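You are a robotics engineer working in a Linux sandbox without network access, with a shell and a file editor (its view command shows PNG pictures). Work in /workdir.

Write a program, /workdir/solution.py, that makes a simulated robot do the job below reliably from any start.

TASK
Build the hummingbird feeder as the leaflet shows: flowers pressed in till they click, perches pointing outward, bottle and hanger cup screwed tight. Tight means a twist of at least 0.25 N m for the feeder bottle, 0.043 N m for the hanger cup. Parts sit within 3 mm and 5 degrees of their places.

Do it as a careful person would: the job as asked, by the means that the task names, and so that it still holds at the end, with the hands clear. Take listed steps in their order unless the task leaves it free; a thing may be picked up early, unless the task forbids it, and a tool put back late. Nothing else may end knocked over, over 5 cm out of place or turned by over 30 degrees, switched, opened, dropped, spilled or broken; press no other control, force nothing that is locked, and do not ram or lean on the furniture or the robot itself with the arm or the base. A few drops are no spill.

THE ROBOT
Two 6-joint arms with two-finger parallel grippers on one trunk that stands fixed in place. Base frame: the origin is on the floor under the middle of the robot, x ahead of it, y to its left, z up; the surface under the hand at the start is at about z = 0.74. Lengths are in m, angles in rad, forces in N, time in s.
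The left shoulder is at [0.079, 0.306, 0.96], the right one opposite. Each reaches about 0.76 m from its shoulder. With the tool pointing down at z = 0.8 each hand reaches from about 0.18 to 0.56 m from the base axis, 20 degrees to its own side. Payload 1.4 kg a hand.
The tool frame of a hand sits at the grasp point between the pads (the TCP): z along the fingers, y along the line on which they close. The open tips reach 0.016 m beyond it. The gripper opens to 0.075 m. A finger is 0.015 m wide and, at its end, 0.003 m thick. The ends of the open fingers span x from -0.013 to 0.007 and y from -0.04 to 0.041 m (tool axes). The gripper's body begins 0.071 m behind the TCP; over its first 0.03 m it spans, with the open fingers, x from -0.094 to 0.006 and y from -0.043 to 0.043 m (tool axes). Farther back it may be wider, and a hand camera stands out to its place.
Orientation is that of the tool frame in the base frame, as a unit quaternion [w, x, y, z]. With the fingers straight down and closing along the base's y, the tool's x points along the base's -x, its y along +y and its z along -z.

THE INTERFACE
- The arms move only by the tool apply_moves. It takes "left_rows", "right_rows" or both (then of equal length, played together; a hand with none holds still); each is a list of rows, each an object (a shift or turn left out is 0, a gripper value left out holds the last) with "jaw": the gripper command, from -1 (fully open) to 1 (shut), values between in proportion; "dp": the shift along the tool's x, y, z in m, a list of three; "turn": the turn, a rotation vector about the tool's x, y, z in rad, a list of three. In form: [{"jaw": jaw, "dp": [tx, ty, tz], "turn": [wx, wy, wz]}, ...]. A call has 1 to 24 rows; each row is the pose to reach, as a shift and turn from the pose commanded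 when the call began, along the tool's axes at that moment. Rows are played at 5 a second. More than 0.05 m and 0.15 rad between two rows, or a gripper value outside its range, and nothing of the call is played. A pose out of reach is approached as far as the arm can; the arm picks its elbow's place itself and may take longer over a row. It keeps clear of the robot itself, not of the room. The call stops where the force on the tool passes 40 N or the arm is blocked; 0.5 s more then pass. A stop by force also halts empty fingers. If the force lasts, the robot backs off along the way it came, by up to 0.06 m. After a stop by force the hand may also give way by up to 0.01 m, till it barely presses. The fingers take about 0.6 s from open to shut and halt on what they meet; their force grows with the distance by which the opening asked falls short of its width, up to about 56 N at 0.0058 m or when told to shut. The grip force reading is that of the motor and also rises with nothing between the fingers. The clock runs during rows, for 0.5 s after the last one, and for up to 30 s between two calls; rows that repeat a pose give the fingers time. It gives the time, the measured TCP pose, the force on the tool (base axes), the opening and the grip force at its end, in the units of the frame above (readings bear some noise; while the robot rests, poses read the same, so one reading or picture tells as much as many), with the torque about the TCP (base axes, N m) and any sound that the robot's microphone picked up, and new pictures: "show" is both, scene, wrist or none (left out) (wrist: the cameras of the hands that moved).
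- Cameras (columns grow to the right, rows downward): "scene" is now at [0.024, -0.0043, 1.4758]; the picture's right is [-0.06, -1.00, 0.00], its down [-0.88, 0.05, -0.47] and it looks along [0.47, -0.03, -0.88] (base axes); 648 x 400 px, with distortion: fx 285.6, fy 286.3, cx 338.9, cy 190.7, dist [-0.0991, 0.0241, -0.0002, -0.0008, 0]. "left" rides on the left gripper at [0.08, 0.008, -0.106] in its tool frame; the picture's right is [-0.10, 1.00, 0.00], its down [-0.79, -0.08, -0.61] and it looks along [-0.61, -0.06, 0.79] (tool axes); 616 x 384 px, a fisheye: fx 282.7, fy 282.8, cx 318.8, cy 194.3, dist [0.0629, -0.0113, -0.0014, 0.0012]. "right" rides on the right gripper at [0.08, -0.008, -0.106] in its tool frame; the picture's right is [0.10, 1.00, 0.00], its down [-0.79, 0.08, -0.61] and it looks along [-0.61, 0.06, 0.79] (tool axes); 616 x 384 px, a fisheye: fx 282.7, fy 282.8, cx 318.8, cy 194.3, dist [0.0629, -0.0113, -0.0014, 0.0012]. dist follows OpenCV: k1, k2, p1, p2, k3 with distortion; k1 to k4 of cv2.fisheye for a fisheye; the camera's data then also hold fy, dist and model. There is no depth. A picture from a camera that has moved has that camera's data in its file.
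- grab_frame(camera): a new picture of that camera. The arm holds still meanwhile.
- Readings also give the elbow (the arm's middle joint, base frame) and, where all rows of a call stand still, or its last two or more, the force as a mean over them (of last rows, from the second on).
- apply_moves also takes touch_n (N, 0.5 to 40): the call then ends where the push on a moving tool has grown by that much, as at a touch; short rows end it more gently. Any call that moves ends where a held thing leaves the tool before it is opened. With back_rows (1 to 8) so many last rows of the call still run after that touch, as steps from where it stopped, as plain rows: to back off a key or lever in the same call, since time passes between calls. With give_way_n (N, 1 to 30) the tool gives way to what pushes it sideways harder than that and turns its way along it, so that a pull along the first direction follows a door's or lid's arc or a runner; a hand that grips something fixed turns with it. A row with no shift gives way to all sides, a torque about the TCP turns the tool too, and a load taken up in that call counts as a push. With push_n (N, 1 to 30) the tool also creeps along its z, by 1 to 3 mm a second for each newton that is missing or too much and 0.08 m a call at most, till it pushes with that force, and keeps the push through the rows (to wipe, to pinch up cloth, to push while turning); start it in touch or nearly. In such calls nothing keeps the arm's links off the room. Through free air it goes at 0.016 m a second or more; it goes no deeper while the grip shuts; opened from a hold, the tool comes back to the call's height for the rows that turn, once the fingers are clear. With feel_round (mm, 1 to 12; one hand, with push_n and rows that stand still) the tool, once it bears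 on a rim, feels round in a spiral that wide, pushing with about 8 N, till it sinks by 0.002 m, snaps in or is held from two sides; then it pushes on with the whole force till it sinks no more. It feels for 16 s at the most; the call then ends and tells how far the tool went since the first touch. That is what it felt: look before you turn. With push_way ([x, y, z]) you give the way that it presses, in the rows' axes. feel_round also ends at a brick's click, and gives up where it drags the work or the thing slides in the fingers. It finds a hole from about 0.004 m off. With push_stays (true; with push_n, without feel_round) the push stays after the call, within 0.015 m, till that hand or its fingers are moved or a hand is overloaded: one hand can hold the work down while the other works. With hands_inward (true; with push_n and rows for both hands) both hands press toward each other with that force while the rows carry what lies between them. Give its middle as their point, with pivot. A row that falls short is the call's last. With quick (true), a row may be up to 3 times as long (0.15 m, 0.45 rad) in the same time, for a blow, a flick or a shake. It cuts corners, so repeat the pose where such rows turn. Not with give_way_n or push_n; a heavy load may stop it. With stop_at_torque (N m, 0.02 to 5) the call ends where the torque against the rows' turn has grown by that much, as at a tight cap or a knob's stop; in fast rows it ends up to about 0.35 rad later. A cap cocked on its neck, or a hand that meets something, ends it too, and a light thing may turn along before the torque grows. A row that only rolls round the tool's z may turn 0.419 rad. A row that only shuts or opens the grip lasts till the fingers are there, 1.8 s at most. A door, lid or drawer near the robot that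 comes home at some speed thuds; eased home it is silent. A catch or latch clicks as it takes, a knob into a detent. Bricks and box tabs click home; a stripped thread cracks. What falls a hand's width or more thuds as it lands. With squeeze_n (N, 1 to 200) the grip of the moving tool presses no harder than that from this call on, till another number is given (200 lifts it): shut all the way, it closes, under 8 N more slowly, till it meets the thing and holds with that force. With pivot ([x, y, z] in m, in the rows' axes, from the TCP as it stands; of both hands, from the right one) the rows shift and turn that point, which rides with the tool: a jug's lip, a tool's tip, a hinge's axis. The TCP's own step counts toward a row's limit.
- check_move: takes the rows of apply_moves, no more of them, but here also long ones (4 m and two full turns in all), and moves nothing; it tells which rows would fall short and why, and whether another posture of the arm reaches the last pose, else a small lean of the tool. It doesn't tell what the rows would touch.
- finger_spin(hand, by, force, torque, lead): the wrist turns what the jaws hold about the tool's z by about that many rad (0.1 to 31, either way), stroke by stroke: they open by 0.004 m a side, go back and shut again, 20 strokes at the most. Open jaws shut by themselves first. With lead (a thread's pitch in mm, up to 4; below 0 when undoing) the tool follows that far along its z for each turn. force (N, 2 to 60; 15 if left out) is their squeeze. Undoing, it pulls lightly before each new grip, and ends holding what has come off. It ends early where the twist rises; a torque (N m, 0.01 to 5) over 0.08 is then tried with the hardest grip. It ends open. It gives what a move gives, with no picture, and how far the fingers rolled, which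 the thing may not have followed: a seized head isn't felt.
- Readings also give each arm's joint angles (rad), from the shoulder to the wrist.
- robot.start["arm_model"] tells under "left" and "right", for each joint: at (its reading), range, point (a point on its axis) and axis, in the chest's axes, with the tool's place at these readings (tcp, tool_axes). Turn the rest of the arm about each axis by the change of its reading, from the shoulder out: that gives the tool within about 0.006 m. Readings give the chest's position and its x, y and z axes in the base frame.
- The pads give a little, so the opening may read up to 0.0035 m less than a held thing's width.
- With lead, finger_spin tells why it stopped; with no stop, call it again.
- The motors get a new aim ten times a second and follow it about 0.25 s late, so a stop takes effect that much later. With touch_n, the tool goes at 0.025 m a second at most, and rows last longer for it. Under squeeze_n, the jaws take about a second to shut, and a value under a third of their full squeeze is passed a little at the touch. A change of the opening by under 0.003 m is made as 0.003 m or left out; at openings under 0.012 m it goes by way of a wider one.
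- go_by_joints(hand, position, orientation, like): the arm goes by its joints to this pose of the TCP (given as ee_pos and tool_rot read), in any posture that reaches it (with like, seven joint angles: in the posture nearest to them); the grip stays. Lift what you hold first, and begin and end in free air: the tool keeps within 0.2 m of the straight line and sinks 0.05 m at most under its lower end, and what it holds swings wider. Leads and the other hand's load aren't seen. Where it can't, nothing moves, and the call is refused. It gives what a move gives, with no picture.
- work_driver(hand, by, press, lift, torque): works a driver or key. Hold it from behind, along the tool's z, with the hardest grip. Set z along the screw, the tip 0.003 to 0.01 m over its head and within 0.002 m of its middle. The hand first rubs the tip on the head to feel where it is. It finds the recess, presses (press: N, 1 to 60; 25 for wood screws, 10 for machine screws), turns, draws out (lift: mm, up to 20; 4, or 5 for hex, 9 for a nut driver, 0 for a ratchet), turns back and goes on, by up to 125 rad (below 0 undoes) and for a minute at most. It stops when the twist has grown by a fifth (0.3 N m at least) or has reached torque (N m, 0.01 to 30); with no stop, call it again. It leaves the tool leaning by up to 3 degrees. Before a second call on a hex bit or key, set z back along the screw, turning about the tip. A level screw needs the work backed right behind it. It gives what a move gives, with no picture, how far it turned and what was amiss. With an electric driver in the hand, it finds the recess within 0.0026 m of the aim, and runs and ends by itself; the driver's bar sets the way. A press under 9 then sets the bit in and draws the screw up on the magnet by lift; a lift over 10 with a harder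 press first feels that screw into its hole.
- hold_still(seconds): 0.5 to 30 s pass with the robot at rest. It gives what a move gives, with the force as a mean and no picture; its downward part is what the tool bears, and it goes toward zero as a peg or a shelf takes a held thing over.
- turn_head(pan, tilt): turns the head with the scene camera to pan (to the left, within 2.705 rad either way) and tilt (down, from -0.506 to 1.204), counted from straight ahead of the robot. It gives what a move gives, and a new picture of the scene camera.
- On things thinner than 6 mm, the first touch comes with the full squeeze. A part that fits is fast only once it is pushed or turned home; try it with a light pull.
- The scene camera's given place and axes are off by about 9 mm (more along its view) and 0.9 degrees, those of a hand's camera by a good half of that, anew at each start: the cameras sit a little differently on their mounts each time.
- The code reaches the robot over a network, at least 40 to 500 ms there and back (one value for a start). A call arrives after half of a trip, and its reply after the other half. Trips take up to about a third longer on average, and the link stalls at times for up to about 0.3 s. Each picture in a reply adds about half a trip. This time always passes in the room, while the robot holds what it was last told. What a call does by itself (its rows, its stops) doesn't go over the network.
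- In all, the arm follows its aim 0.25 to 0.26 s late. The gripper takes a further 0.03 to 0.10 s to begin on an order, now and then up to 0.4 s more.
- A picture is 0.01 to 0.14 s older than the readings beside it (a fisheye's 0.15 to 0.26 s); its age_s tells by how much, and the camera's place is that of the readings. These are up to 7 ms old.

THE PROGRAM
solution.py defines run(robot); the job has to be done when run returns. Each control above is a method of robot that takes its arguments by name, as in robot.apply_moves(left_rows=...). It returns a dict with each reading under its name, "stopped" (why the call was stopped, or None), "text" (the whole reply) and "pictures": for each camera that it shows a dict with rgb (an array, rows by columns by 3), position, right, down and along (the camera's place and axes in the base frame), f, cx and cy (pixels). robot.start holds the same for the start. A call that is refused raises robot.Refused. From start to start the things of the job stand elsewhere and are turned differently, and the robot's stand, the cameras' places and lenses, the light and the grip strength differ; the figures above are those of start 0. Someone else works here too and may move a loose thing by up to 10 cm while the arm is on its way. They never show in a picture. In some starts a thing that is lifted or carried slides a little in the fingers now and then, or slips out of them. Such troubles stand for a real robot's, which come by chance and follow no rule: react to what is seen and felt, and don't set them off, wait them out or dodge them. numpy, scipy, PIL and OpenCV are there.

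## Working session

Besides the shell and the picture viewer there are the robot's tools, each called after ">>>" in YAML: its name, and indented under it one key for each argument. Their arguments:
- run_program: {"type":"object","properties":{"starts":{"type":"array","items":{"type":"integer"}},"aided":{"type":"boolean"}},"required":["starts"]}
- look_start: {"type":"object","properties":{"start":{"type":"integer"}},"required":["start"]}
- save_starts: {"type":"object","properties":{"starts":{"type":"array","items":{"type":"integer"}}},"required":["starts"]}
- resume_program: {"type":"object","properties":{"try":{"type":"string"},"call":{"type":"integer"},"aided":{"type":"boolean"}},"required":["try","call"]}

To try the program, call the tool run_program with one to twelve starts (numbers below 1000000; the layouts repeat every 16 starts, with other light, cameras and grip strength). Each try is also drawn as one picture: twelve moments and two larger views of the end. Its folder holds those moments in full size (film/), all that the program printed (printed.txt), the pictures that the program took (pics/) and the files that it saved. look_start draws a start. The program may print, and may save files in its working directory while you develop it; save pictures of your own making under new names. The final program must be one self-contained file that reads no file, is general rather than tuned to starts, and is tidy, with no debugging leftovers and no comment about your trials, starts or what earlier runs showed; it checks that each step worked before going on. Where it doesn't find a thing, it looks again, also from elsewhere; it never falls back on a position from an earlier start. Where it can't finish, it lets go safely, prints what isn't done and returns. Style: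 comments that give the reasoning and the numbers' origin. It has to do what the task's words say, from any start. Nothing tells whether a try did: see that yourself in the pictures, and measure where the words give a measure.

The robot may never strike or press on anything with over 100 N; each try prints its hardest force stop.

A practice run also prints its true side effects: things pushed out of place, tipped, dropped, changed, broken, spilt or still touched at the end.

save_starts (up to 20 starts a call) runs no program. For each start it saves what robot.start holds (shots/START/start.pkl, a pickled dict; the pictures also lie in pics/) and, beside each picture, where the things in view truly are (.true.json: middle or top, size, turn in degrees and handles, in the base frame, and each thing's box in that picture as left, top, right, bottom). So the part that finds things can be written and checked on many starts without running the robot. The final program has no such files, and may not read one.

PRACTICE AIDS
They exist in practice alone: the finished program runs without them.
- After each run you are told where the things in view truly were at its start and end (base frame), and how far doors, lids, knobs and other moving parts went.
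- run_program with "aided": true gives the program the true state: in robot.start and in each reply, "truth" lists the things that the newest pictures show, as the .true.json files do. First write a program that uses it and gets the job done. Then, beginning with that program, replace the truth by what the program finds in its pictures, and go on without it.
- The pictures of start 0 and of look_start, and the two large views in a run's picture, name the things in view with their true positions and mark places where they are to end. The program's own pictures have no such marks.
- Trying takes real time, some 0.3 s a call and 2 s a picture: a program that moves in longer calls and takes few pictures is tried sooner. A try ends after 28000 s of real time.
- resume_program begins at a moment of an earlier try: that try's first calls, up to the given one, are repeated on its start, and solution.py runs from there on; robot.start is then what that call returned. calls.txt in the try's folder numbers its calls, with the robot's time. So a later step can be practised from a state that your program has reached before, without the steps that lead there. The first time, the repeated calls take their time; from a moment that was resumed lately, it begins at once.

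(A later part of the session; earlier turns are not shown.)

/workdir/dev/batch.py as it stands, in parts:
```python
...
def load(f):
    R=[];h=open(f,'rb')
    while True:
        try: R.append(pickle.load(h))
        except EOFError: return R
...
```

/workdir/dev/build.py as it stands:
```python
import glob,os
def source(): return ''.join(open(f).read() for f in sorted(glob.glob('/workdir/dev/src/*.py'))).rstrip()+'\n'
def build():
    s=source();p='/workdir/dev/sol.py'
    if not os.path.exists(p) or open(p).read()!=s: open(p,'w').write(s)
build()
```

```bash
cd /workdir/dev/src; cat 75_finder.py 80_plans.py
```

```text
# ---------------------------------------------------------------- finding the things

class Finder(Motion):
    """Calibration, and the search for things: coarsely from the head, then closely from the hands."""

    def overview(self):
        self.park(*self.arms)
        picture = self.robot.grab_frame(camera="scene")["pictures"]["scene"]
        return View(picture, self.head, colour_cast(picture["rgb"]))

    def overviews(self):
        """Ever more views of the table, for as long as something is missing."""
        yield self.overview()
        for y in (-0.1, -0.3, -0.5, 0.1, 0.3):
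            for x in (self.edge + 0.06, self.edge + 0.22):
                point = np.array([x, y, TABLE])
                try:
                    yield self.look(self.nearer(point), point, distance=0.27, height=0.09)
                except Failed:
                    pass

    def nearer(self, point):
        """The arm on that side; the other one makes room."""
        arm = self.left if point[1] > 0 else self.right
        self.make_room(arm, point)
        return arm

    def map_table(self, view):
        """Where the leaflets stand (they are far less red than wood), and where the table begins."""
        xs = np.arange(0.14, 0.95, 0.004)
        a, b = chroma(view.from_above(xs, WALL_YS, TABLE))
        paper = np.cumsum((a - view.cast[0] < 0.1) & (a - view.cast[0] > -0.2) & (xs[:, None] > 0.4), 0)
        span = 20
        step = paper[2 * span:] - 2 * paper[span:-span] + paper[:-2 * span]
        step[np.cumsum(np.cumsum(step > 0.6 * span, 0) > 0, 0) > span] = 0  # the nearest step counts
        feet = np.where(step.max(0) > 0.6 * span, xs[span:-span][step.argmax(0)], 9.0)
        self.wall = ndimage.minimum_filter1d(ndimage.median_filter(feet, 3), 3)
        wood = (b - view.cast[1] > 0.3)[:, abs(WALL_YS) < 0.3].mean(1)
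        self.edge = xs[np.cumsum(wood - 0.5)[xs < 0.5].argmin()]

    def calibrate(self):
        """Both hands look at the basin from many sides, which shows the errors of their joints and cameras."""
        for view in self.overviews():
            if view.camera is self.head:
                self.map_table(view)
                overview = view
            self.basin.stand(shift(0.45), 0.2)
            if self.observe(view, self.basin, ANYWHERE):
                break
        else:
            raise Failed("the basin is nowhere to be seen")
        for arm in self.arms:
            ways, found, fingers = [], 0, 0
            self.park(self.other(arm))
            while found < 5 or fingers < 3:
                if len(ways) == 12:
                    raise Failed(f"the {arm.side} camera does not make out the basin and its own fingers")
                arm.jaw = 0.02 if fingers == 1 else FULL_OPENING
                view = self.look(arm, self.basin.middle(), ways, 0.2, 0.09 if found < 2 else 0.07)
                ways.append(unit(self.basin.middle() - view.pose[:3, 3]))
                if fingers < 3:
                    fingers += self.see_fingers(arm, view)
                found += self.observe(view, self.basin)
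        overview.pose = self.head.pose()
        self.map_table(overview)
        self.wary = 0.008

    def patches(self, view, kind):
        """Places where a view shows a kind's colour that no known thing explains, strongest first."""
        xs, ys = np.arange(self.edge - 0.05, 0.8, 3 * MM), np.arange(-0.68, 0.5, 3 * MM)
        board = kind.colour == BOARD
        plane = TABLE + (0.008 if board else min(kind.shape.radius / 2, 0.02))
        like = likeness(kind.colour, view.from_above(xs, ys, plane), view.cast)
        if board:
            like = like - ndimage.gaussian_filter(like, 25)
        like = like * (xs[:, None] < np.interp(ys, WALL_YS, self.wall) - 0.008)
        for thing in self.things:
            if thing.known and (thing.kind.colour != BOARD or board):
                covered = stamp(view.onto_plane(apply(thing.pose(), thing.shape.skin(3 * MM)[0]), plane), xs, ys)
                like = like * (1 - cv2.dilate(covered, np.ones((5, 5), np.uint8)))
        blur = min(kind.shape.radius / 2, 0.025) / (3 * MM)
        like = ndimage.gaussian_filter(like, blur)
        i, j = np.nonzero((like == ndimage.maximum_filter(like, int(3 * blur))) & (like > 0.07))
        return np.c_[xs[i], ys[j], np.full(len(i), plane)][np.argsort(-like[i, j])]

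    def inspect(self, place, things):
        """Close views of a place, and which of the things they show."""
        arm, kind = self.nearer(place), things[0].kind
        views, ways = [], []
        for _ in range(3):
            views.append(self.look(arm, place, ways, 0.27 if kind.colour == BOARD else 0.17, 0.07))
            ways.append(unit(place - views[-1].pose[:3, 3]))
            self.recheck(views[-1], place)
            if len(views) == 1 and kind.colour != BOARD:
                near = [spot for spot in self.patches(views[0], kind) if np.linalg.norm(spot - place) < 0.05]
                if not near:
                    return
                place = min(near, key=lambda spot: np.linalg.norm(spot - place))
            if len(views) > 1 and self.identify(views[-2:], place, things):
                return

    def recheck(self, view, place):
        """Known things next to a place steady the camera's pose."""
        for thing in self.things:
            if thing.known and thing.parent is None and thing.kind.colour != BOARD:
                if np.linalg.norm(thing.middle() - place) < 0.1 + thing.shape.radius:
                    self.observe(view, thing, 0)

    def centred(self, view, place, kind):
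        """A board's patch may lie anywhere along it; this gives its middle."""
        if kind.colour != BOARD:
            return place
        points, colours = kind.shape.skin(0.7 * match_cell(kind.shape.radius))
        pose = match_poses([view], points, colours, turn(Z, circle(30, np.pi)), place, 0.08, (0,), 1, self.known_points(()))[0]
        return np.r_[pose[:2, 3], place[2]]

    def forget_moved(self, view):
        """Loose parts whose colour is gone from their place in the head camera's view count as unknown."""
        if not self.observe(view, self.basin) and not self.observe(view, self.basin, ANYWHERE):
            self.basin.stand(self.basin.pose(), 0.03)
        for thing in self.things[1:]:
            if thing.known and thing.parent is None and thing.kind.colour != BOARD:
                points = apply(inverse(view.pose) @ thing.pose(), thing.shape.skin(3 * MM)[0])
                in_sight = apply(view.pose, 0.7 * points)[:, 0].min() > DECK[0]
                if in_sight and likeness(thing.kind.colour, view.sample(view.project(points)[None]), view.cast).mean() < 0.12:
                    thing.known = False

    def search(self, things):
        """Check the head camera's view for changes, and find those of the things whose place is not known."""
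        for view in self.overviews():
            if view.camera is self.head:
                self.forget_moved(view)
            for colour in (RED, COPPER, YELLOW, GREEN, BOARD):
                tried = []
                while len(tried) < 6:
                    missing = [thing for thing in things if not thing.known and thing.kind.colour == colour]
                    places = [place for place in (self.patches(view, missing[0].kind) if missing else ())
                              if all(np.linalg.norm(place - old) > 0.6 * missing[0].shape.radius for old in tried)]
                    if not places:
                        break
                    tried.append(places[0])
                    try:
                        self.inspect(self.centred(view, places[0], missing[0].kind), missing)
                    except Failed:
                        pass
            if all(thing.known or thing.kind.colour == BOARD for thing in things):
                return


# ---------------------------------------------------------------- choosing grips

BACK = 0.035  # the fingers come to a grip, and leave it, straight along themselves from this far
LIFT = 0.03
LEAST = 1.2 * MM  # the tightest clearance that is planned for fingers
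HANDOVER = 2.5  # its cost, against those of tight or awkward grips
# The giver's hand poses that are tried for a hand-over: in front of the robot, a little above the table.
MEETINGS = combos(shift([0.33, 0.41]), shift(y=[-0.1, 0, 0.1]), shift(z=TABLE + np.array([0.09, 0.15])), all_turns(70, 10))


Pick = namedtuple("Pick", "cost thing arm index grip width opening")


def awkwardness(postures, clearance):
    """A cost for tight spots and for postures near the arm's limits; infinite where it does not go at all."""
    free = leeway(postures).min(-1)
    return np.where((free > 0.06) & (clearance > LEAST), 2 * ramp(free, 0.35, 0.06) + 3 * ramp(clearance, 6 * MM, LEAST), np.inf)


def along(poses, distances):
    return poses[..., None, :, :] @ shift(z=-np.asarray(distances))


class Planner(Finder):
    """Which hand takes a part, and how, so that it can be mounted; by way of the other hand if need be."""

    def hand_clearance(self, arm, postures, openings, without):
        """The least clearance over each row of postures (n, m, 6), with each row's opening."""
        least = np.full(len(postures), -1.0)
        for opening in np.unique(openings):
            rows = np.flatnonzero((openings == opening) & (leeway(postures).min(-1) > 0.06))
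            for some in np.array_split(rows, len(rows) // 100 + 1):
                centres, radii = arm_spheres(arm.joints.frames(postures[some]), opening)
                least[some] = np.minimum(self.clearance(centres, radii, without, 6 * MM), from_refusal(arm, postures[some], opening)).min(-1)
        return least

    def picks(self, arm, thing, lean=0.0):
        """All ways to take a thing where it lies.  lean: tilts its grips, which are 15 degrees apart, a little more."""
        grips = thing.kind.grips
        leaning = grips.poses @ turn(Y, lean)
        poses = thing.pose() @ leaning
        postures = arm.solve(np.concatenate([along(poses, [0, 0.012, BACK]), (shift(z=LIFT) @ poses)[:, None]], 1))
        openings = np.minimum(grips.widths + [[16 * MM], [9 * MM]], FULL_OPENING)
        costs = np.array([awkwardness(postures, self.hand_clearance(arm, postures, some, [thing]))
                          + ramp(grips.gaps[k], 4 * MM, 0) + 0.6 * k for k, some in enumerate(openings)])
        choice = costs.argmin(0), np.arange(len(poses))
        costs = costs[choice] + 1.5 * (1 + poses[:, 2, 2]) + 0.8 * (grips.widths < 6 * MM) + thing.trouble(arm)
        return [Pick(costs[k], thing, arm, k, leaning[k], grips.widths[k], openings[choice][k]) for k in np.flatnonzero(np.isfinite(costs))]

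    def all_picks(self, things, lean=0.0):
        return sorted((pick for thing in things for arm in self.arms for pick in self.picks(arm, thing, lean)), key=lambda pick: pick.cost)

    def puts(self, arm, thing, grips, widths, seats):
        """For each grip: what it costs to mount the thing with it, and the best of the seats (basin's frame)."""
        poses = (self.basin.pose() @ seats)[None] @ grips[:, None]
        flat = poses.reshape(-1, 4, 4)
        postures = arm.solve(np.concatenate([along(flat, [0, 0.015, BACK]), (shift(z=LIFT) @ flat)[:, None]], 1))
        openings = np.repeat(widths, len(seats)) + 7 * MM
        costs = awkwardness(postures, self.hand_clearance(arm, postures, openings, [thing])) + 5 * (1 + flat[:, 2, 2])
        # A camera that is nearly level with the part sees neither the seat nor, behind the collar, the part.
        costs += 8 * ramp(unit((flat @ arm.camera.value)[:, :3, 3] - flat[:, :3, 3])[:, 2], 0.5, 0.1)
        costs = costs.reshape(len(grips), len(seats))
        return costs.min(1), seats[costs.argmin(1)]

    def meetings(self, giver):
        postures = giver.solve(MEETINGS)
        good = leeway(postures) > 0.2
        centres, radii = arm_spheres(giver.joints.frames(postures[good]), 0.04)
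        good[good] = np.minimum(self.clearance(centres, radii), from_refusal(giver, postures[good], 0.04)) > 0.9 * ROOM
        return MEETINGS[good], postures[good]

    def meeting(self, giver, thing, grip, other_grip, choices):
        """The cost of a hand-over between two grips, and the giver's posture for it."""
        taker, (poses, postures) = self.other(giver), choices
        parts = poses @ inverse(grip)
        takes = taker.solve(along(parts @ other_grip, [0, BACK]))
        backs = giver.solve(poses @ shift(z=-BACK))
        # Low, and not over the basin, in case the part should drop.
        costs = (awkwardness(np.concatenate([takes, postures[:, None], backs[:, None]], 1), ROOM) + (parts[:, 2, 3] - TABLE) / 0.12
                 + ramp(np.linalg.norm(parts[:, :2, 3] - self.basin.pose()[:2, 3], axis=1), 0.14, 0.08)
                 + 2 * ramp(parts[:, 0, 3] - self.edge, 0.08, 0))
        for k in np.argsort(costs)[:12]:
            if np.isinf(costs[k]):
                break
            centres, radii = arm_spheres(taker.joints.frames(takes[k]), FULL_OPENING)
            own_centres, own_radii = arm_spheres(giver.joints.frames(postures[k]), 0.04)
            links = len(LINK_SPHERES)
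            apart = min(gaps(centres[:, -links:], radii[-links:], own_centres, own_radii).min(),
                        gaps(centres, radii, own_centres[-links:], own_radii[-links:]).min())
            points = apply(parts[k], thing.shape.skin(8 * MM)[0])
            if min(apart, self.clearance(centres, radii, [thing]).min(), self.clearance(points, 0.005, [thing]),
                   from_refusal(taker, takes[k], FULL_OPENING).min()) > 0.9 * ROOM:
                return costs[k], postures[k]
        return np.inf, None

    @staticmethod
    def share(grip, width, other_grips, other_widths):
        """The gap between two hands on one part, as the second comes open and the first leaves open."""
        out = []
        for other, other_width in zip(inverse(grip) @ other_grips, other_widths):
            least = -1.0
            if other[2, 2] < 0.55:  # nearer to parallel than this, the grippers' bodies always meet
                least = 1.0
                for first, second, pose in ((width, other_width + 11 * MM, other), (other_width, width + 8 * MM, inverse(other))):
                    still, moving = hand_spheres(first), hand_spheres(second)
                    if least > 0:
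                        least = min(least, gaps(apply(along(pose, [0, 0.01, 0.022]), moving[:, :3]), moving[:, 3], still[:, :3], still[:, 3]).min())
            out.append(least)
        return np.array(out)

    def onward(self, giver, thing, grip, width, goals, depth):
        """The cheapest way on from a grip by hand-overs: its cost, the taker's grip and the giver's posture.

        goals: for each arm, what it costs to mount the thing with each grip.
        """
        taker, grips = self.other(giver), thing.kind.grips
        costs = goals[taker].copy() if depth == 1 else np.zeros(len(grips.poses))
        usable = np.flatnonzero(np.isfinite(costs))
        between = self.share(grip, width, grips.poses[usable], grips.widths[usable])
        costs[usable] += np.where(between > 1.5 * MM, 3 * ramp(between, 7 * MM, 1.5 * MM), np.inf)
        best = np.inf, None, None
        for k in np.argsort(costs)[:8 if depth == 1 else 25]:
            if costs[k] + HANDOVER * depth >= best[0]:
                break
            cost, posture = self.meeting(giver, thing, grip, grips.poses[k], self.choices[giver])
            if depth > 1 and np.isfinite(cost):
                cost += self.onward(taker, thing, grips.poses[k], grips.widths[k], goals, depth - 1)[0]
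            best = min(best, (costs[k] + cost + HANDOVER, k, posture), key=lambda way: way[0])
        return best

    def goals(self, thing, seats, arms):
        """What it costs each arm to mount a thing with each of its grips."""
        grips, costs = thing.kind.grips, {}
        self.choices = {arm: self.meetings(arm) for arm in self.arms}
        for arm in self.arms:
            costs[arm] = np.full(len(grips.poses), np.inf)
            if arm in arms:
                costs[arm][grips.mounts] = self.puts(arm, thing, grips.poses[grips.mounts], grips.widths[grips.mounts], seats)[0]
        return costs

    def plan(self, things, goals):
        """The pick that leads to mounting one of the things most easily, or None."""
        for lean in np.array([0, 5, -5]) * DEG:
            picks = self.all_picks(things, lean)
            least, best = min([(np.inf, None)] + [(pick.cost + goals[pick.arm][pick.index], pick) for pick in picks], key=lambda way: way[0])
            for depth, count in ((1, 60), (2, 6)):
                floor = HANDOVER * depth + min(costs.min() for costs in goals.values())
                for pick in picks[:count]:
                    if pick.cost + floor + 1 < least and (depth == 1 or best is None):
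                        cost = pick.cost + self.onward(pick.arm, pick.thing, pick.grip, pick.width, goals, depth)[0]
                        least, best = min((least, best), (cost, pick), key=lambda way: way[0])
            if best:
                return best
```

```bash
cd /workdir/dev/src; cat 85_handling.py 87_sliding.py 90_job.py; cat ../wrap.py
```

```text
# ---------------------------------------------------------------- taking, handing over, inserting

FOR_GRIP = spread((1.2 * MM, 0.8 * MM, 1.2 * MM), 0.04)  # allowed misses, along and about the tool's axes
FOR_FIT = spread((0.4 * MM, 0.4 * MM, 1.5 * MM), (0.02, 0.02, 0.012))  # and a part's; the fits have under 1 mm of play


class Handling(Planner):
    def sight(self, arm, *things):
        """A new view from the arm where it stands, which has to show these things."""
        view = arm.view()
        for thing in things:
            if not self.observe(view, thing):
                raise Failed(f"the {arm.side} camera does not find the {thing.kind.name}")

    def reach_for(self, arm, thing, grip, opening):
        """Bring the open fingers round a thing, looking at it on the way."""
        planned = thing.pose() @ grip
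        arm.set_jaw(opening)
        before, there = arm.solve(along(planned, [BACK, -0.003]))
        self.go(arm, before, [there])
        for back in (0.018, 0):
            self.sight(arm, thing)
            target = thing.pose() @ grip
            if np.linalg.norm(target[:3, 3] - planned[:3, 3]) > 6 * MM or angle_between(target, planned) > 0.12:
                raise Changed(f"the {thing.kind.name} is not where it was")
            arm.glide(target @ shift(z=-back))
            arm.settle(np.eye(4), target @ shift(z=-back), FOR_GRIP)
            if np.linalg.norm(arm.pose()[:3, 3] - (target @ shift(z=-back))[:3, 3]) > 4 * MM:
                raise Failed(f"the {arm.side} hand does not get to the {thing.kind.name}")

    def back_off(self, arm):
        """Draw the hand back along its fingers; where the arm cannot, then upward."""
        for back, up in ((BACK, 0), (BACK / 2, LIFT / 2), (0, LIFT), (BACK / 3, 0)):
            pose = shift(z=up) @ arm.pose() @ shift(z=-back)
            if leeway(arm.line_to(pose, 4)).min() > 0:
                return arm.glide(pose, 0.005)

    def close_on(self, arm, thing, width):
        arm.relax()
        arm.set_jaw(0, squeeze_n=thing.kind.squeeze)
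        # The pads give by up to 3.5 mm; gripped over a corner, a part is up to a tenth wider.
        if not width - 4 * MM < arm.width < 1.1 * width + 1.5 * MM:
            raise Failed(f"the {arm.side} fingers have not closed on the {thing.kind.name}")
        arm.span = width

    def hold(self, arm, thing):
        thing.put(arm.hand, thing.pose(), spread((1 * MM, 2 * MM, 1 * MM), 0.08), SLACK_HELD)
        arm.held = thing

    def open_up(self, arm):
        """Open a little; first the springs are unwound, or the hand would jump."""
        arm.relax()
        arm.set_jaw(arm.span + 8 * MM)
        arm.held = None

    def grasp(self, pick):
        """Close a hand on a thing.  A pick that fails is remembered, so that others are tried first."""
        try:
            self.make_room(pick.arm, pick.thing.middle())
            self.reach_for(pick.arm, pick.thing, pick.grip, pick.opening)
            self.close_on(pick.arm, pick.thing, pick.width)
        except Failed as mishap:
            if not isinstance(mishap, Changed):
                pick.thing.failed.append(pick)
            raise

    def take(self, pick):
        self.grasp(pick)
        self.hold(pick.arm, pick.thing)
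        pick.arm.glide(shift(z=LIFT) @ pick.arm.pose(), 0.005)
        self.observe(pick.arm.view(), pick.thing)

    def hand_over(self, giver, k, posture):
        thing, taker = giver.held, self.other(giver)
        grips = thing.kind.grips
        self.park(taker)
        self.go(giver, posture)
        self.observe(giver.view(), thing)
        self.reach_for(taker, thing, grips.poses[k], grips.widths[k] + 11 * MM)
        self.close_on(taker, thing, grips.widths[k])
        self.hold(taker, thing)
        self.open_up(giver)
        self.back_off(giver)
        self.observe(taker.view(), thing)

    def bring(self, arm, mounts, seats, goals):
        """Hand the held part over until a hand can mount it; gives that arm and the seat."""
        thing = arm.held
        for _ in range(4):
            grip = inverse(thing.value)
            (cost,), (seat,) = self.puts(arm, thing, grip[None], np.array([arm.span]), seats)
            cost = cost if mounts else np.inf
            for depth in (1, 2):
                other_cost, k, posture = self.onward(arm, thing, grip, arm.span, goals, depth)
                if np.isfinite(min(cost, other_cost)):
                    break
            else:
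                break
            if cost < other_cost + 1:
                return arm, seat
            self.hand_over(arm, k, posture)
            arm = self.other(arm)
            mounts = np.isfinite(goals[arm][k])
        raise Failed(f"no hand can mount the {thing.kind.name} as it is held")

    def lay_down(self, arm):
        """Put the held part on a free spot of the table, as low-lying as the grip allows."""
        thing = arm.held
        spots = combos(shift(self.edge + np.array([0.08, 0.14, 0.2])), shift(y=np.arange(-0.42, 0.43, 0.06)))
        spots = spots[self.clearance(spots[:, None, :3, 3] + [0, 0, TABLE + 0.02], thing.shape.radius, table=False) > 0.9 * ROOM]
        turns = combos(turn(Z, circle(8)), turn(Y, np.array([0, -30, 30, -60]) * DEG), turn(X, np.array([0, -30, 30]) * DEG), DOWN, thing.value)
        points = apply(turns, thing.shape.skin(8 * MM)[0])
        middles, heights = points.mean(1), points[..., 2].min(1)
        parts = combos(spots, shift(-middles[:, 0], -middles[:, 1], TABLE + 2 * MM - heights) @ turns)
        hands = parts @ inverse(thing.value)
        postures = arm.solve(np.concatenate([along(hands, [0, BACK]), (shift(z=LIFT) @ hands)[:, None]], 1))
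        costs = (awkwardness(postures, ROOM) + np.tile(middles[:, 2] - heights, len(spots)) / 0.004 + hands[:, 2, 2]
                 + np.linalg.norm(hands[:, :3, 3] - [0.38, -0.15 * arm.sign, TABLE], axis=1) / 0.1)
        self.park(self.other(arm))
        for k in np.argsort(costs)[:min(600, np.isfinite(costs).sum())]:
            if self.hand_clearance(arm, postures[k][None], np.array([arm.span + 8 * MM]), [thing])[0] > 3 * MM:
                self.go(arm, postures[k, 2])
                arm.glide(hands[k], 0.005)
                self.open_up(arm)
                thing.lose()  # it may tumble
                return self.back_off(arm)
        raise Failed(f"there is no room to lay the {thing.kind.name} down")

    def watch(self, arms, thing, base):
        """Views of a part and of what it goes on, from these arms; tells how many showed both."""
        views = [arm.view() for arm in arms]
        return sum([all([self.observe(view, some) for some in dict.fromkeys([self.basin, base, thing])]) for view in views])

    def spot(self, arm, point, ways):
        """Post the other arm's camera across these lines of sight, where it can, and add its own to them.

        Gives the arms that see.
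        """
        other = self.other(arm)
        try:
            self.post(other, point, ways, 0.2, without=self.family(self.basin))
        except Failed:
            return [arm]
        ways.append(unit(point - other.camera.pose()[:3, 3]))
        return [arm, other]

    def insert(self, arm, base, seat, mouth, inside):
        """Lower the held part toward its seat on the base; gives the arms that watch it.

        mouth: the height over the seat at which the two first meet.  inside: a height that it only gets to in its hole.
        """
        thing, watchers = arm.held, [arm]

        def at(height):
            return base.pose() @ seat @ shift(z=height)

        def height_now():
            return (inverse(at(0)) @ thing.pose())[2, 3]

        self.make_room(arm, self.basin.middle())
        above, pressed = arm.solve(at(np.array([mouth + 0.018, -0.015])) @ inverse(thing.value))
        self.go(arm, above, [pressed])
        self.sight(arm, self.basin)
        ways = [unit(at(mouth)[:3, 3] - arm.camera.pose()[:3, 3])]
        for attempt in range(5):
            # The bottle and the cup hide their ends from their own hand's camera; else it is enough, as a rule.
            for _ in range((attempt > 0) + 2 * (attempt == 0 and thing.kind.screwed)):
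                watchers = self.spot(arm, at(mouth + 0.01)[:3, 3], ways)
                self.watch(watchers, thing, base)
            arm.glide(at(mouth + 0.005) @ inverse(thing.value), 0.005)
            if not self.watch(watchers, thing, base):
                continue
            arm.settle(thing.value, at(mouth + 0.003), FOR_FIT)
            self.watch(watchers, thing, base)
            for height in np.arange(mouth + 0.001, 0, -0.002):
                if height_now() > height - 0.0005:
                    arm.settle(thing.value, at(height), FOR_FIT, 3)
                if height_now() > height + 0.0035:
                    break
            self.watch(watchers, thing, base)
            if height_now() < inside:
                return watchers
            arm.glide(shift(z=mouth + 0.01 - height_now()) @ arm.pose(), 0.005)
        raise Failed(f"the {thing.kind.name} does not go into its seat")


# ---------------------------------------------------------------- sliding the basin

SHOULDERS = np.array([[0.06, 0.3], [0.06, -0.3]])
PERCH_SEATS = turn(Z, THIRDS) @ shift(SOCKET_CIRCLE * MM, 0, 0.0034)
# Where the perches will be, and the fingers that set them.
APRON = apply(PERCH_SEATS, np.array([[33, -21, 25], [33, 0, 25], [33, 21, 25], [0, -20, 25], [0, 20, 25]]) * MM).reshape(-1, 3)


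class Sliding(Handling):
    """The basin is slid by one of its sockets to where the hands can work on it."""

    def unease(self, poses, reach, apron):
        """A cost for each place of the basin: 1 for each cm by which the nearer arm is farther off than reach."""
        radii = np.sort(np.linalg.norm(poses[:, None, :2, 3] - SHOULDERS, axis=2), 1)
        costs = 100 * np.maximum(radii[:, 0] - reach, 0) + 20 * np.maximum(radii[:, 1] - reach - 0.07, 0)
        costs += 100 * np.maximum(max(self.edge + 0.08, DECK[0] + 0.19) - poses[:, 0, 3], 0) ** 0.7
        if apron:
            costs += 8 * ramp(self.clearance(apply(poses, APRON), 0.0, self.family(self.basin), 0.03, False), 0.03, 0)
        return costs

    def slide_path(self, target):
        """The basin's poses straight to a target, or None if it would touch something on the way."""
        start = self.basin.pose()
        way, yaw = target[:3, 3] - start[:3, 3], to_twist(inverse(start) @ target)[5]
        shares = eased(int((np.linalg.norm(way) + 0.1 * abs(yaw)) / 0.008) + 3)
        poses = shift(*(shares[:, None] * way).T) @ start @ turn(Z, shares * yaw)
        points = np.vstack([apply(local, shape.skin(8 * MM)[0]) for shape, local in self.members(self.basin)])
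        points = points[np.hypot(points[:, 0], points[:, 1]) > 0.052]
        gap = self.clearance(apply(poses[::2], points), 0.0, self.family(self.basin), table=False)
        return poses if gap.min() > min(0.012, gap[0] - 2 * MM) and gap[-1] > 0.012 else None

    def plan_slide(self, reach, apron):
        """The best slide that is worth its trouble, as the pick and the basin's poses; or None."""
        start, steps = self.basin.pose(), np.arange(-12, 13) * 0.02
        targets = combos(shift(steps[:18]), shift(y=steps), start, turn(Z, np.array([0, -25, 25, -50, 50]) * DEG))
        costs = (self.unease(targets, reach, apron) + np.linalg.norm(targets[:, :3, 3] - start[:3, 3], axis=1) / 0.06
                 + angle_between(targets, start))
        worth = np.flatnonzero(costs < self.unease(start[None], reach, apron)[0] - 1.5)
        picks = self.all_picks([self.basin])[:30] if len(worth) else []
        for index in worth[np.argsort(costs[worth])][:600]:
            poses = self.slide_path(targets[index])
            for pick in picks if poses is not None else ():
                hands = np.concatenate([poses[::3] @ pick.grip, along(poses[-1] @ pick.grip, [0, BACK])])
                if self.hand_clearance(pick.arm, pick.arm.solve(hands)[None], np.array([pick.opening]), self.family(self.basin))[0] > 4 * MM:
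                    return pick, poses

    def bring_near(self, reach, apron):
        """Slide the basin, in up to three legs, while that gains anything."""
        for _ in range(3):
            slide = self.plan_slide(reach, apron)
            if slide is None:
                return
            pick, poses = slide
            arm = pick.arm
            self.park(self.other(arm))
            self.grasp(pick)
            grip = inverse(self.basin.pose()) @ arm.pose()
            try:
                arm.follow(arm.solve_near(poses @ grip))
            finally:
                self.basin.stand(arm.pose() @ inverse(grip), 4 * MM)
            self.open_up(arm)
            self.back_off(arm)
            self.sight(arm, self.basin)


# ---------------------------------------------------------------- the job

class Step:
    """One part to mount.  seats: its poses on its base that are all the same place.  mouth, inside: see insert.
    play: how freely it then sits.  forces: the pushes (N) that it gets."""

    def __init__(self, name, kind, seats, mouth, inside, play, forces=()):
        self.name, self.kind, self.seats, self.mouth, self.inside = name, kind, seats, mouth * MM, inside * MM
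        self.play, self.forces = play, forces


SNUG = spread(0.25 * MM, 0.015)
COVER_STEPS = [Step("cover", COVER, shift(z=0.026) @ turn(Z, THIRDS), 12.6, 3.5, spread((0.6 * MM, 0.6 * MM, 0.2 * MM), (0.003, 0.003, 0.015)), [6])]
FLOWER_STEPS = [Step(f"flower {k + 1}", FLOWER, turn(Z, angle) @ shift(TUBE_CIRCLE * MM, 0, 0.0195) @ turn(Z, circle(12)), 12.7, 7, SNUG,
                     [8, 13, 18, 23, 28]) for k, angle in enumerate(THIRDS)]
PERCH_STEPS = [Step(f"perch {k + 1}", PERCH, seat[None], 18.8, 9, SNUG, [8, 14]) for k, seat in enumerate(PERCH_SEATS)]
BOTTLE_STEPS = [Step("bottle", BOTTLE, shift(z=0.02) @ turn(Z, circle(12)), 18.6, 14, spread(0.5 * MM, 0.01))]
CUP_STEPS = [Step("hanger cup", CUP, shift(z=0.136) @ turn(Z, circle(12)), 11, 8, SNUG)]


class Job(Sliding):
    def __init__(self, robot):
        super().__init__(robot)
        self.done = {}

    def recover(self):
        """After a mishap: empty hands, clear of everything, and lost parts marked as such."""
        for arm in self.arms:
            if arm.held and arm.width < arm.span - 4 * MM:
                arm.held.lose()
                arm.held = None
        for arm in sorted(self.arms, key=lambda arm: arm.held is not None):
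            if arm.held:
                arm.glide(shift(z=LIFT) @ arm.pose(), 0.005)
                self.lay_down(arm)
            elif self.room(arm, arm.q[None])[0] < 0.5 * ROOM:
                if arm.jaw == 0:
                    self.open_up(arm)
                self.back_off(arm)

    def loose(self, kind):
        return [thing for thing in self.things if thing.kind is kind and thing not in self.done.values()]

    def base(self, step):
        return self.bottle if step.kind is CUP else self.basin

    def anchor(self):
        """Mounted parts sit at their seats, but for their play: a cover that has shifted must not mislead."""
        for step in COVER_STEPS + FLOWER_STEPS + PERCH_STEPS:
            thing = self.done.get(step.name)
            if thing:
                seat = step.seats[angle_between(step.seats, thing.value).argmin()]
                if step.kind is FLOWER:
                    seat = seat @ turn(Z, to_twist(inverse(seat) @ thing.value)[5])
                thing.put(self.basin, self.basin.pose() @ seat, step.play, SLACK_MOUNTED)
        self.basin.loosen(spread(1 * MM, (0.002, 0.002, 0.02)))

    def fetch(self, steps):
        """Get a part for one of these steps into a hand that can mount it; gives the arm, the step and the seat."""
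        things = self.loose(steps[0].kind)
        base = inverse(self.basin.pose()) @ self.base(steps[0]).pose()
        seats = base @ np.concatenate([step.seats for step in steps])
        goals = self.goals(things[0], seats, self.arms)
        for attempt in range(3):
            pick = self.plan([thing for thing in things if thing.known], goals)
            if pick is None:
                break
            try:
                self.take(pick)
            except Failed as mishap:
                if isinstance(mishap, Changed) and attempt < 2:
                    self.recover()
                    continue
                if pick.thing.parent is None:
                    pick.thing.lose()
                raise
            arm, seat = self.bring(pick.arm, np.isfinite(goals[pick.arm][pick.index]), seats, goals)
            seat = inverse(base) @ seat
            return arm, min(steps, key=lambda step: np.linalg.norm(step.seats[0, :3, 3] - seat[:3, 3])), seat
        raise Failed(f"there is no way to take and mount a {steps[0].kind.name}")

    def release(self, arm):
        """Leave the held part on the basin."""
        thing = arm.held
        self.open_up(arm)
        thing.put(self.basin, thing.pose(), spread(1.5 * MM, 0.04), SLACK_MOUNTED)
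        self.back_off(arm)

    def mount(self, steps):
        arm, step, seat = self.fetch(steps)
        thing, base = arm.held, self.base(step)
        self.anchor()
        watchers = self.insert(arm, base, seat, step.mouth, step.inside)
        arm.heard = ""
        for force in step.forces:
            arm.press(thing.middle(), -force * Z)
            if "snap" in arm.heard:
                break
        self.release(arm)
        if not self.watch(watchers, thing, base) or abs((inverse(base.pose() @ seat) @ thing.pose())[2, 3]) > 3 * MM:
            thing.lose()
            raise Failed(f"the {thing.kind.name} is not on its seat")
        self.done[step.name] = thing

    def work_through(self, steps):
        """These steps, in any order.  Tells whether all are done."""
        mishaps = 0
        while mishaps < 8:
            left = [step for step in steps if step.name not in self.done]
            if not left:
                return True
            try:
                self.mount(left)
            except Failed:
                mishaps += 1
                self.recover()
                self.search([thing for thing in self.things if thing.kind.colour != BOARD])
        return False
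"""dev wrapper: logging, overlays, checkpoints"""
import sys,os,time,pickle,traceback,importlib
sys.path.insert(0,'/workdir/dev')
import build, numpy as np, cv2
import sol
from sol import *
np.set_printoptions(precision=3,suppress=True,linewidth=200)
LOG=open('log.txt','a')
def log(*a): print(*a,file=LOG,flush=True)
class Proxy:
    def __init__(s,r): s.r=r;s.n=0;s.start=r.start;s.Refused=r.Refused;s.last=r.start;s.t=0
    def __getattr__(s,k):
        f=getattr(s.r,k)
        def g(**kw):
            s.n+=1
            try: r=f(**kw)
            except s.r.Refused as e:
                log(f'[{s.n}] REFUSED',k,e);raise
            if 'time_s' in r: s.t=r['time_s'];s.last=r
            extra=[l for l in r.get('text','').split('\n') if l and not l.startswith(('time_s','left_','right_','stops so far','chest','head pan','left joints','right joints'))]
            if k!='grab_frame' and not (k=='check_move' and 'short' not in r['text']) and (extra or r.get('stopped')): log(f'[{s.n}] {k}:',' | '.join(extra)[:400])
            return r
        return g
P=None;JOB=None
def overlay(view,bodies_own,others,z=None,size=330):
    U=[view.project(view.outline(sh,p,others+bodies_own)[0]) for sh,p in bodies_own]
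    U=np.vstack(U)
    if len(U)<3: U=np.array([[0,0],[600,380.]])
    c=(U.min(0)+U.max(0))/2;h=max(np.ptp(U,axis=0).max()/2+14,25);z=size/2/h
    M=np.array([[z,0,size/2-z*c[0]],[0,z,size/2-z*c[1]]])
    im=cv2.warpAffine(np.clip(view.image*1.25,0,255).astype(np.uint8)[:,:,::-1],M,(size,size),flags=cv2.INTER_CUBIC)
    for p in (U@M[:,:2].T+M[:,2]).round().astype(int): cv2.circle(im,tuple(p.tolist()),0,(255,255,0),2 if z>2.5 else 1)
    return im
def save(name,im,text=''):
    os.makedirs('ov',exist_ok=True);cv2.putText(im,f'{name} {text}',(3,12),0,.42,(255,255,255),1);cv2.imwrite(f'ov/{name}.jpg',im)
def nm(t): return t.kind.name.split()[-1 if t.kind is CUP else 0]+(str(JOB.things.index(t)) if t.kind in(FLOWER,PERCH) else 'B' if t.kind.colour==BOARD else '')
def ps(M): return '(%.1f %.1f %.1f | yaw %.1f tilt %.1f)'%(*(M[:3,3]*1e3-[0,0,740]),np.degrees(np.arctan2(M[1,0],M[0,0])),np.degrees(np.arccos(np.clip(M[2,2],-1,1))))
def tw(t): return '[%.1f %.1f %.1f mm %.1f %.1f %.1f deg]'%(*(t[:3]*1e3),*np.degrees(t[3:]))
FITS=[]
_fi=Fit.__init__
def fi(s,*a): _fi(s,*a);FITS.append(s)
Fit.__init__=fi
def cam(view): return 'S' if view.camera is JOB.head else 'L' if view.camera is JOB.left.camera else 'R'
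_ob=Scene.observe
def ob(s,view,thing,reach=0.13):
    FITS.clear();before=inverse(view.camera.pose())@thing.pose();v0=thing.value;t=time.time()
    ok=_ob(s,view,thing,reach)
    after=inverse(view.camera.pose())@thing.pose();d=to_twist(inverse(before)@after)
    sup=' '.join('%.2f'%f.support for f in FITS)
    log(f'[{P.n}] obs {cam(view)} {nm(thing)} {"ok" if ok else "NO"} sup {sup} n {FITS[0].count[1]:.0f} rel {tw(d)} own {np.linalg.norm(v0[:3,3]-thing.value[:3,3])*1e3:.1f} {time.time()-t:.1f}s')
    if reach or not ok:
        fam=s.family(thing);save(f'{P.n:04d}{cam(view)}_{nm(thing)}',overlay(view,[(m.shape,m.pose()) for m in fam],s.bodies(fam)),('ok ' if ok else 'NO ')+'%.2f'%max(f.support for f in FITS))
    return ok
Scene.observe=ob
_sf=Scene.see_fingers
def sf(s,arm,view):
    FITS.clear();b=arm.camera.value;ok=_sf(s,arm,view)
    log(f'[{P.n}] fingers {cam(view)} sup {max(f.support for f in FITS):.2f} cam {tw(to_twist(inverse(b)@arm.camera.value))}')
    save(f'{P.n:04d}{cam(view)}_fingers',overlay(view,[(fingers_shape(arm.width),arm.pose())],[]));return ok
Scene.see_fingers=sf
J=[]
_ju=Scene.judge
def ju(s,*a):
    r=_ju(s,*a);J.append(r[0]);return r
Scene.judge=ju
_id=Scene.identify
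def idn(s,views,place,things):
    J.clear();t=time.time();th=_id(s,views,place,things)
    log(f'[{P.n}] IDENT at {place[:2]} ->',nm(th)+ps(th.pose()) if th else None,np.round(sorted(J)[::-1][:6],2),f'{time.time()-t:.1f}s')
    for k,v in enumerate(views):
        if th: save(f'{P.n:04d}id{k}_{nm(th)}',overlay(v,[(th.shape,th.pose())],s.bodies([th])),'%.2f'%max(J))
        else: save(f'{P.n:04d}id{k}_none',overlay(v,[(things[0].shape,shift(*place))],[]),'%.2f'%max(J))
    return th
Scene.identify=idn
REC=open('rec.pkl','ab')
_up=Scene.update
def up(s,view,nodes,fit):
    if view.camera is not s.head:
        arm=s.left if view.camera is s.left.camera else s.right;own=adjoint(fit.measured[0]);H=own.T@fit.terms[0][0]@own
        pickle.dump(dict(n=P.n,side=arm.side,q=arm.q,aim=arm.aim,play=arm.joints.play,width=arm.width,thing=nm(nodes[0]) if isinstance(nodes[0],Thing) else 'fingers',
            rel=inverse(view.pose)@fit.pose,H=H,sup=fit.support,world=fit.pose,mount=arm.camera.value,parent=nodes[0].parent is not None),REC);REC.flush()
    _up(s,view,nodes,fit)
Scene.update=up
_F=Failed.__init__
def finit(s,*a):
    _F(s,*a);log(f'[{P.n if P else 0}] FAILED',*a)
    if JOB is not None and isinstance(P,Proxy): os.makedirs('ck',exist_ok=True);Pk(open(f'ck/{P.n}.pkl','wb')).dump(JOB.__dict__)
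Failed.__init__=finit
class Pk(pickle.Pickler):
    def persistent_id(s,o):
        if isinstance(o,Proxy): return 'robot'
        return IDS.get(id(o))
class Un(pickle.Unpickler):
    def persistent_load(s,k): return P if k=='robot' else OBJ[k]
OBJ={k:v for k,v in vars(sol).items() if isinstance(v,Kind) or k.startswith('SLACK')}
OBJ.update({f'B{i}':b for i,b in enumerate(BOARDS)});OBJ.update({k+'.shape':v.shape for k,v in list(OBJ.items()) if isinstance(v,Kind)})
IDS={id(v):k for k,v in OBJ.items()}
def checkpoint(tag):
    os.makedirs('ck',exist_ok=True);Pk(open(f'ck/{P.n}.pkl','wb')).dump(JOB.__dict__);log(f'[{P.n}] CHECKPOINT {tag} t={P.t:.0f} cpu={time.process_time():.0f}')
def restore(path,cls):
    global JOB
    JOB=cls.__new__(cls);JOB.__dict__.update(Un(open(path,'rb')).load())
    for t in JOB.things: t.failed=[f for f in getattr(t,'failed',[]) if isinstance(f,Pick)]
    for a in JOB.arms:
        if not hasattr(a,'lags'): a.lags=np.array([-FRICTION,FRICTION])
    return JOB
def begin(robot,cls,resume=None):
    global P,JOB
    P=Proxy(robot)
    if resume:
        P.n=int(os.path.basename(resume)[:-4]);return restore(resume,cls)
    JOB=cls(P);return JOB
def state():
    for t in JOB.things:
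        if t.known: log('  ',nm(t),ps(t.pose()),'mid',t.middle())
        else: log('  ',nm(t),'unknown')

_se=Arm.settle
def se(s,held,target,allowed,tries=5):
    n=P.n;m0=to_twist(inverse(s.pose()@held)@target);ok=_se(s,held,target,allowed,tries)
    log(f'[{P.n}] settle {s.side[0]} {"ok" if ok else "NO"} {P.n-n} {tw(m0)} -> {tw(to_twist(inverse(s.pose()@held)@target))}');return ok
Arm.settle=se
def traced(cls,name,before=None,after=None):
    f=getattr(cls,name)
    def g(s,*a,**k):
        if before: log(f'[{P.n}] >{name}',before(s,*a,**k))
        r=f(s,*a,**k)
        if after: log(f'[{P.n}] <{name}',after(s,r,*a,**k))
        return r
    setattr(cls,name,g)
def gr(t,k):
    g=t.kind.grips;return f'k{k} w{g.widths[k]*1e3:.0f} at {g.poses[k][:3,3]*1e3} z {g.poses[k][:3,2]}'
traced(Handling,'grasp',lambda s,p:f'{p.arm.side} {nm(p.thing)} {ps(p.thing.pose())} {gr(p.thing,p.index)} open {p.opening*1e3:.0f} tilt {np.degrees(np.arccos(-(p.thing.pose()@p.grip)[2,2])):.0f} c {p.cost:.1f}')
traced(Handling,'take',None,lambda s,r,p:(checkpoint('held0'),f'width {p.arm.width*1e3:.1f} grip off {tw(to_twist(p.thing.value@p.grip))}')[1])
traced(Handling,'hand_over',lambda s,a,k,p:f'{a.side} {gr(a.held,k)} at {ps(a.read_pose(p))}',lambda s,r,a,k,p:f'width {s.other(a).width*1e3:.1f} grip off {tw(to_twist(s.other(a).held.value@s.other(a).held.kind.grips.poses[k]))}')
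traced(Handling,'insert',lambda s,a,base,seat,*r:f'{a.side} seat {seat[:3,3]*1e3} basin {ps(s.basin.pose())}')
traced(Handling,'watch',None,lambda s,r,arms,t,b:f'{r}/{len(arms)} in base {ps(shift(z=.74)@inverse(b.pose())@t.pose())} sd {tw(np.sqrt(np.abs(np.diag(s.doubt(t,b)))))}')
traced(Arm,'press',None,lambda s,r,p,f:f'{f} z {s.pose()[2,3]*1e3-740:.1f} F {P.last[s.side+"_force"]} w {s.width*1e3:.1f}')
FR=open('fr.pkl','ab')
_pl=Arm.play
def pl(s,aims,**o):
    q0,a0=s.q,s.aim
    try: _pl(s,aims,**o)
    finally: pickle.dump(dict(n=P.n,side=s.side,q0=q0,a0=a0,aims=np.array(aims),q=s.q,held=s.held and s.held.kind.name,F=P.last[s.side+'_force'],M=P.last[s.side+'_moment']),FR);FR.flush()
Arm.play=pl
traced(Handling,'lay_down',lambda s,a:f'{a.side} {nm(a.held)}')
traced(Job,'mount',None,lambda s,r,st:checkpoint('mounted '+list(s.done)[-1]))
traced(Job,'fetch',None,lambda s,r,st:checkpoint('held '+r[1].name))
traced(Sliding,'plan_slide',None,lambda s,r,reach,ap:f'{ps(s.basin.pose())} unease {s.unease(s.basin.pose()[None],reach,ap)[0]:.1f} edge {s.edge:.3f} '+(f'-> {ps(r[1][-1])} {s.unease(r[1][-1:],reach,ap)[0]:.1f}' if r else 'none'))
```

```bash
cd /workdir/dev; cat ed.py; cat lg.sh; tail -30 /workdir/runs/023_start11/log.txt; cat /workdir/runs/023_start11/printed.txt | tail -20; ls /workdir/runs/023_start11 /workdir/runs/023_start11/ck
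```

```text
def sub(p,a,b):
    p=p if '/' in p else '/workdir/dev/'+p if p.endswith('.py') else __import__('glob').glob(f'/workdir/dev/src/{p}*')[0]
    s=open(p).read();assert s.count(a)==1,(p,s.count(a),a);open(p,'w').write(s.replace(a,b))
def between(p,a,b,new):
    p=p if '/' in p else __import__('glob').glob(f'/workdir/dev/src/{p}*')[0]
    s=open(p).read();i=s.index(a);j=s.index(b,i+1) if b else len(s);open(p,'w').write(s[:i]+new+s[j:])
#!/bin/bash
# lg.sh RUN [level]: brief log
f=$(ls -d /workdir/runs/$1* | head -1)/log.txt
if [ "$2" = v ]; then P="XXX"; elif [ "$2" = m ]; then P="settle . ok|obs . .* ok|<fetch|<mount|^   "; else P="settle |obs . .* ok|<fetch|<mount|^   |<watch|<press|fingers [LR] sup|CHECKPOINT held|^  File|IDENT.*B\(|sup 0.00 n 0"; fi
grep -v -E "$P" $f | cut -c1-${W:-175}
[809] obs R bottle ok sup 0.38 0.42 0.43 0.27 0.42 0.14 0.30 0.28 0.39 0.41 0.28 0.36 n 139 rel [0.7 -0.1 -0.2 mm 0.4 1.9 -0.0 deg] own 0.7 1.0s
[809] CHECKPOINT held0 t=1535 cpu=10
[809] <take width 55.3 grip off [0.4 0.6 -1.4 mm -0.2 -1.8 -0.3 deg]
[809] >hand_over right k604 w55 at [  0.   -0.  112.8] z [-0.  0. -1.] at (423.3 -96.3 101.7 | yaw -83.7 tilt 118.1)
[812] obs R bottle ok sup 0.46 0.43 0.41 0.33 0.49 0.14 0.33 0.44 0.43 0.44 0.29 0.47 n 129 rel [0.4 -0.0 -0.1 mm 0.0 -0.3 -0.0 deg] own 0.4 0.9s
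[817] obs L bottle ok sup 0.20 0.63 0.49 0.57 0.64 0.10 0.12 0.60 0.48 0.55 0.14 0.11 n 137 rel [-1.2 0.7 0.8 mm -0.4 -2.0 -0.1 deg] own 0.7 0.6s
[818] settle l ok 0 [0.7 0.4 0.6 mm 0.2 0.2 0.3 deg] -> [0.7 0.4 0.6 mm 0.2 0.2 0.3 deg]
[819] obs L bottle ok sup 0.27 0.55 0.57 0.52 0.57 0.08 0.03 0.55 0.67 n 151 rel [3.1 -5.1 -0.5 mm -1.6 -0.7 -7.9 deg] own 5.9 0.5s
[819] FAILED the bottle is not where it was
Traceback (most recent call last):
  File "solution.py", line 8, in run
    arm,step,seat=job.fetch(BOTTLE_STEPS)
                  ~~~~~~~~~^^^^^^^^^^^^^^
  File "/workdir/dev/wrap.py", line 127, in g
    r=f(s,*a,**k)
  File "/workdir/dev/sol.py", line 2098, in fetch
    arm, seat = self.bring(pick.arm, np.isfinite(goals[pick.arm][pick.index]), seats, goals)
                ~~~~~~~~~~^^^^^^^^^^^^^^^^^^^^^^^^^^^^^^^^^^^^^^^^^^^^^^^^^^^^^^^^^^^^^^^^^^
  File "/workdir/dev/sol.py", line 1870, in bring
    self.hand_over(arm, k, posture)
    ~~~~~~~~~~~~~~^^^^^^^^^^^^^^^^^
  File "/workdir/dev/wrap.py", line 127, in g
    r=f(s,*a,**k)
  File "/workdir/dev/sol.py", line 1848, in hand_over
    self.reach_for(taker, thing, grips.poses[k], grips.widths[k] + 11 * MM)
    ~~~~~~~~~~~~~~^^^^^^^^^^^^^^^^^^^^^^^^^^^^^^^^^^^^^^^^^^^^^^^^^^^^^^^^^
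  File "/workdir/dev/sol.py", line 1794, in reach_for
    raise Changed(f"the {thing.kind.name} is not where it was")
sol.Changed: the bottle is not where it was

EXC
/workdir/runs/023_start11:
calls.txt
ck
film
film.png
fr.pkl
log.txt
ov
pics
printed.txt
rec.pkl
solution.py

/workdir/runs/023_start11/ck:
809.pkl
819.pkl
```

```bash
cd /workdir; python3 - <<'E'
import json
d=json.load(open('shots/11/pics/000_scene.true.json'))
print(json.dumps(d)[:2500])
E
```

```text
{"time_s": 0.0, "things": [{"name": "feeder basin", "centre": [0.425, 0.039, 0.76], "size": [0.136, 0.131, 0.04], "yaw": -79.0, "tilt": 0, "foot_top_z": [0.74, 0.78], "box": [286, 198, 318, 225]}, {"name": "feeder cover", "centre": [0.338, 0.229, 0.749], "size": [0.114, 0.113, 0.018], "yaw": 70.0, "tilt": 0, "foot_top_z": [0.74, 0.758], "box": [215, 220, 259, 261]}, {"name": "feeder perch", "centre": [0.464, -0.422, 0.747], "size": [0.043, 0.042, 0.034], "yaw": -174.0, "tilt": 34, "foot_top_z": [0.721, 0.773], "box": [455, 174, 468, 183]}, {"name": "feeder perch", "centre": [0.42, -0.168, 0.765], "size": [0.043, 0.042, 0.034], "yaw": 72.0, "tilt": 0, "foot_top_z": [0.748, 0.782], "box": [372, 184, 389, 198]}, {"name": "feeder perch", "centre": [0.231, -0.102, 0.747], "size": [0.043, 0.042, 0.034], "yaw": 139.0, "tilt": 34, "foot_top_z": [0.721, 0.773], "box": [356, 256, 374, 277]}, {"name": "feeder flower", "centre": [0.365, 0.338, 0.752], "size": [0.025, 0.025, 0.024], "yaw": 27.0, "tilt": 0, "foot_top_z": [0.74, 0.763], "box": [190, 227, 200, 237]}, {"name": "feeder flower", "centre": [0.307, 0.109, 0.752], "size": [0.025, 0.025, 0.024], "yaw": 20.0, "tilt": 0, "foot_top_z": [0.74, 0.763], "box": [277, 239, 285, 249]}, {"name": "feeder flower", "centre": [0.276, 0.053, 0.752], "size": [0.025, 0.025, 0.024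], "yaw": 66.0, "tilt": 0, "foot_top_z": [0.74, 0.763], "box": [298, 248, 309, 258]}, {"name": "feeder bottle", "centre": [0.252, -0.2, 0.768], "size": [0.056, 0.056, 0.147], "yaw": -107.0, "tilt": 90, "foot_top_z": [0.74, 0.796], "box": [376, 235, 436, 264]}, {"name": "hanger cup", "centre": [0.296, -0.292, 0.763], "size": [0.046, 0.046, 0.059], "yaw": -121.0, "tilt": 90, "foot_top_z": [0.74, 0.786], "box": [424, 219, 446, 239]}, {"name": "bottle rack", "centre": [0.33, -0.16, 0.755], "size": [0.19, 0.09, 0.03], "yaw": -90.0, "tilt": 0, "foot_top_z": [0.74, 0.77], "box": [346, 208, 421, 247]}, {"name": "perch board", "centre": [0.454, -0.233, 0.755], "size": [0.23, 0.08, 0.029], "yaw": -89.0, "tilt": 0, "foot_top_z": [0.74, 0.769], "box": [358, 169, 440, 202]}, {"name": "water filter leaflet", "centre": [0.631, -0.19, 0.873], "size": [0.42, 0.193, 0.265], "yaw": 90.0, "tilt": 0, "foot_top_z": [0.74, 1.005], "box": [301, 82, 446, 169]}, {"name": "flower board", "centre": [0.46, 0.29, 0.752], "size": [0.22, 0.06, 0.024], "yaw": -90.0, "tilt": 0, "foot_top_z": [0.74, 0.764], "box": [178, 188, 257, 215]}, {"name": "feeder leaflet", "centre": [0.638, 0.257, 
```

```bash
cd /workdir/tmp/m; OMP_NUM_THREADS=1 python3 /workdir/dev/ov.py 023 bottle; ls /workdir/runs/023_start11/pics
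```

```text
6
860_right.json
860_right.png
864_right.json
864_right.png
867_right.json
867_right.png
873_right.json
873_right.png
876_right.json
876_right.png
881_left.json
881_left.png
883_left.json
883_left.png
```

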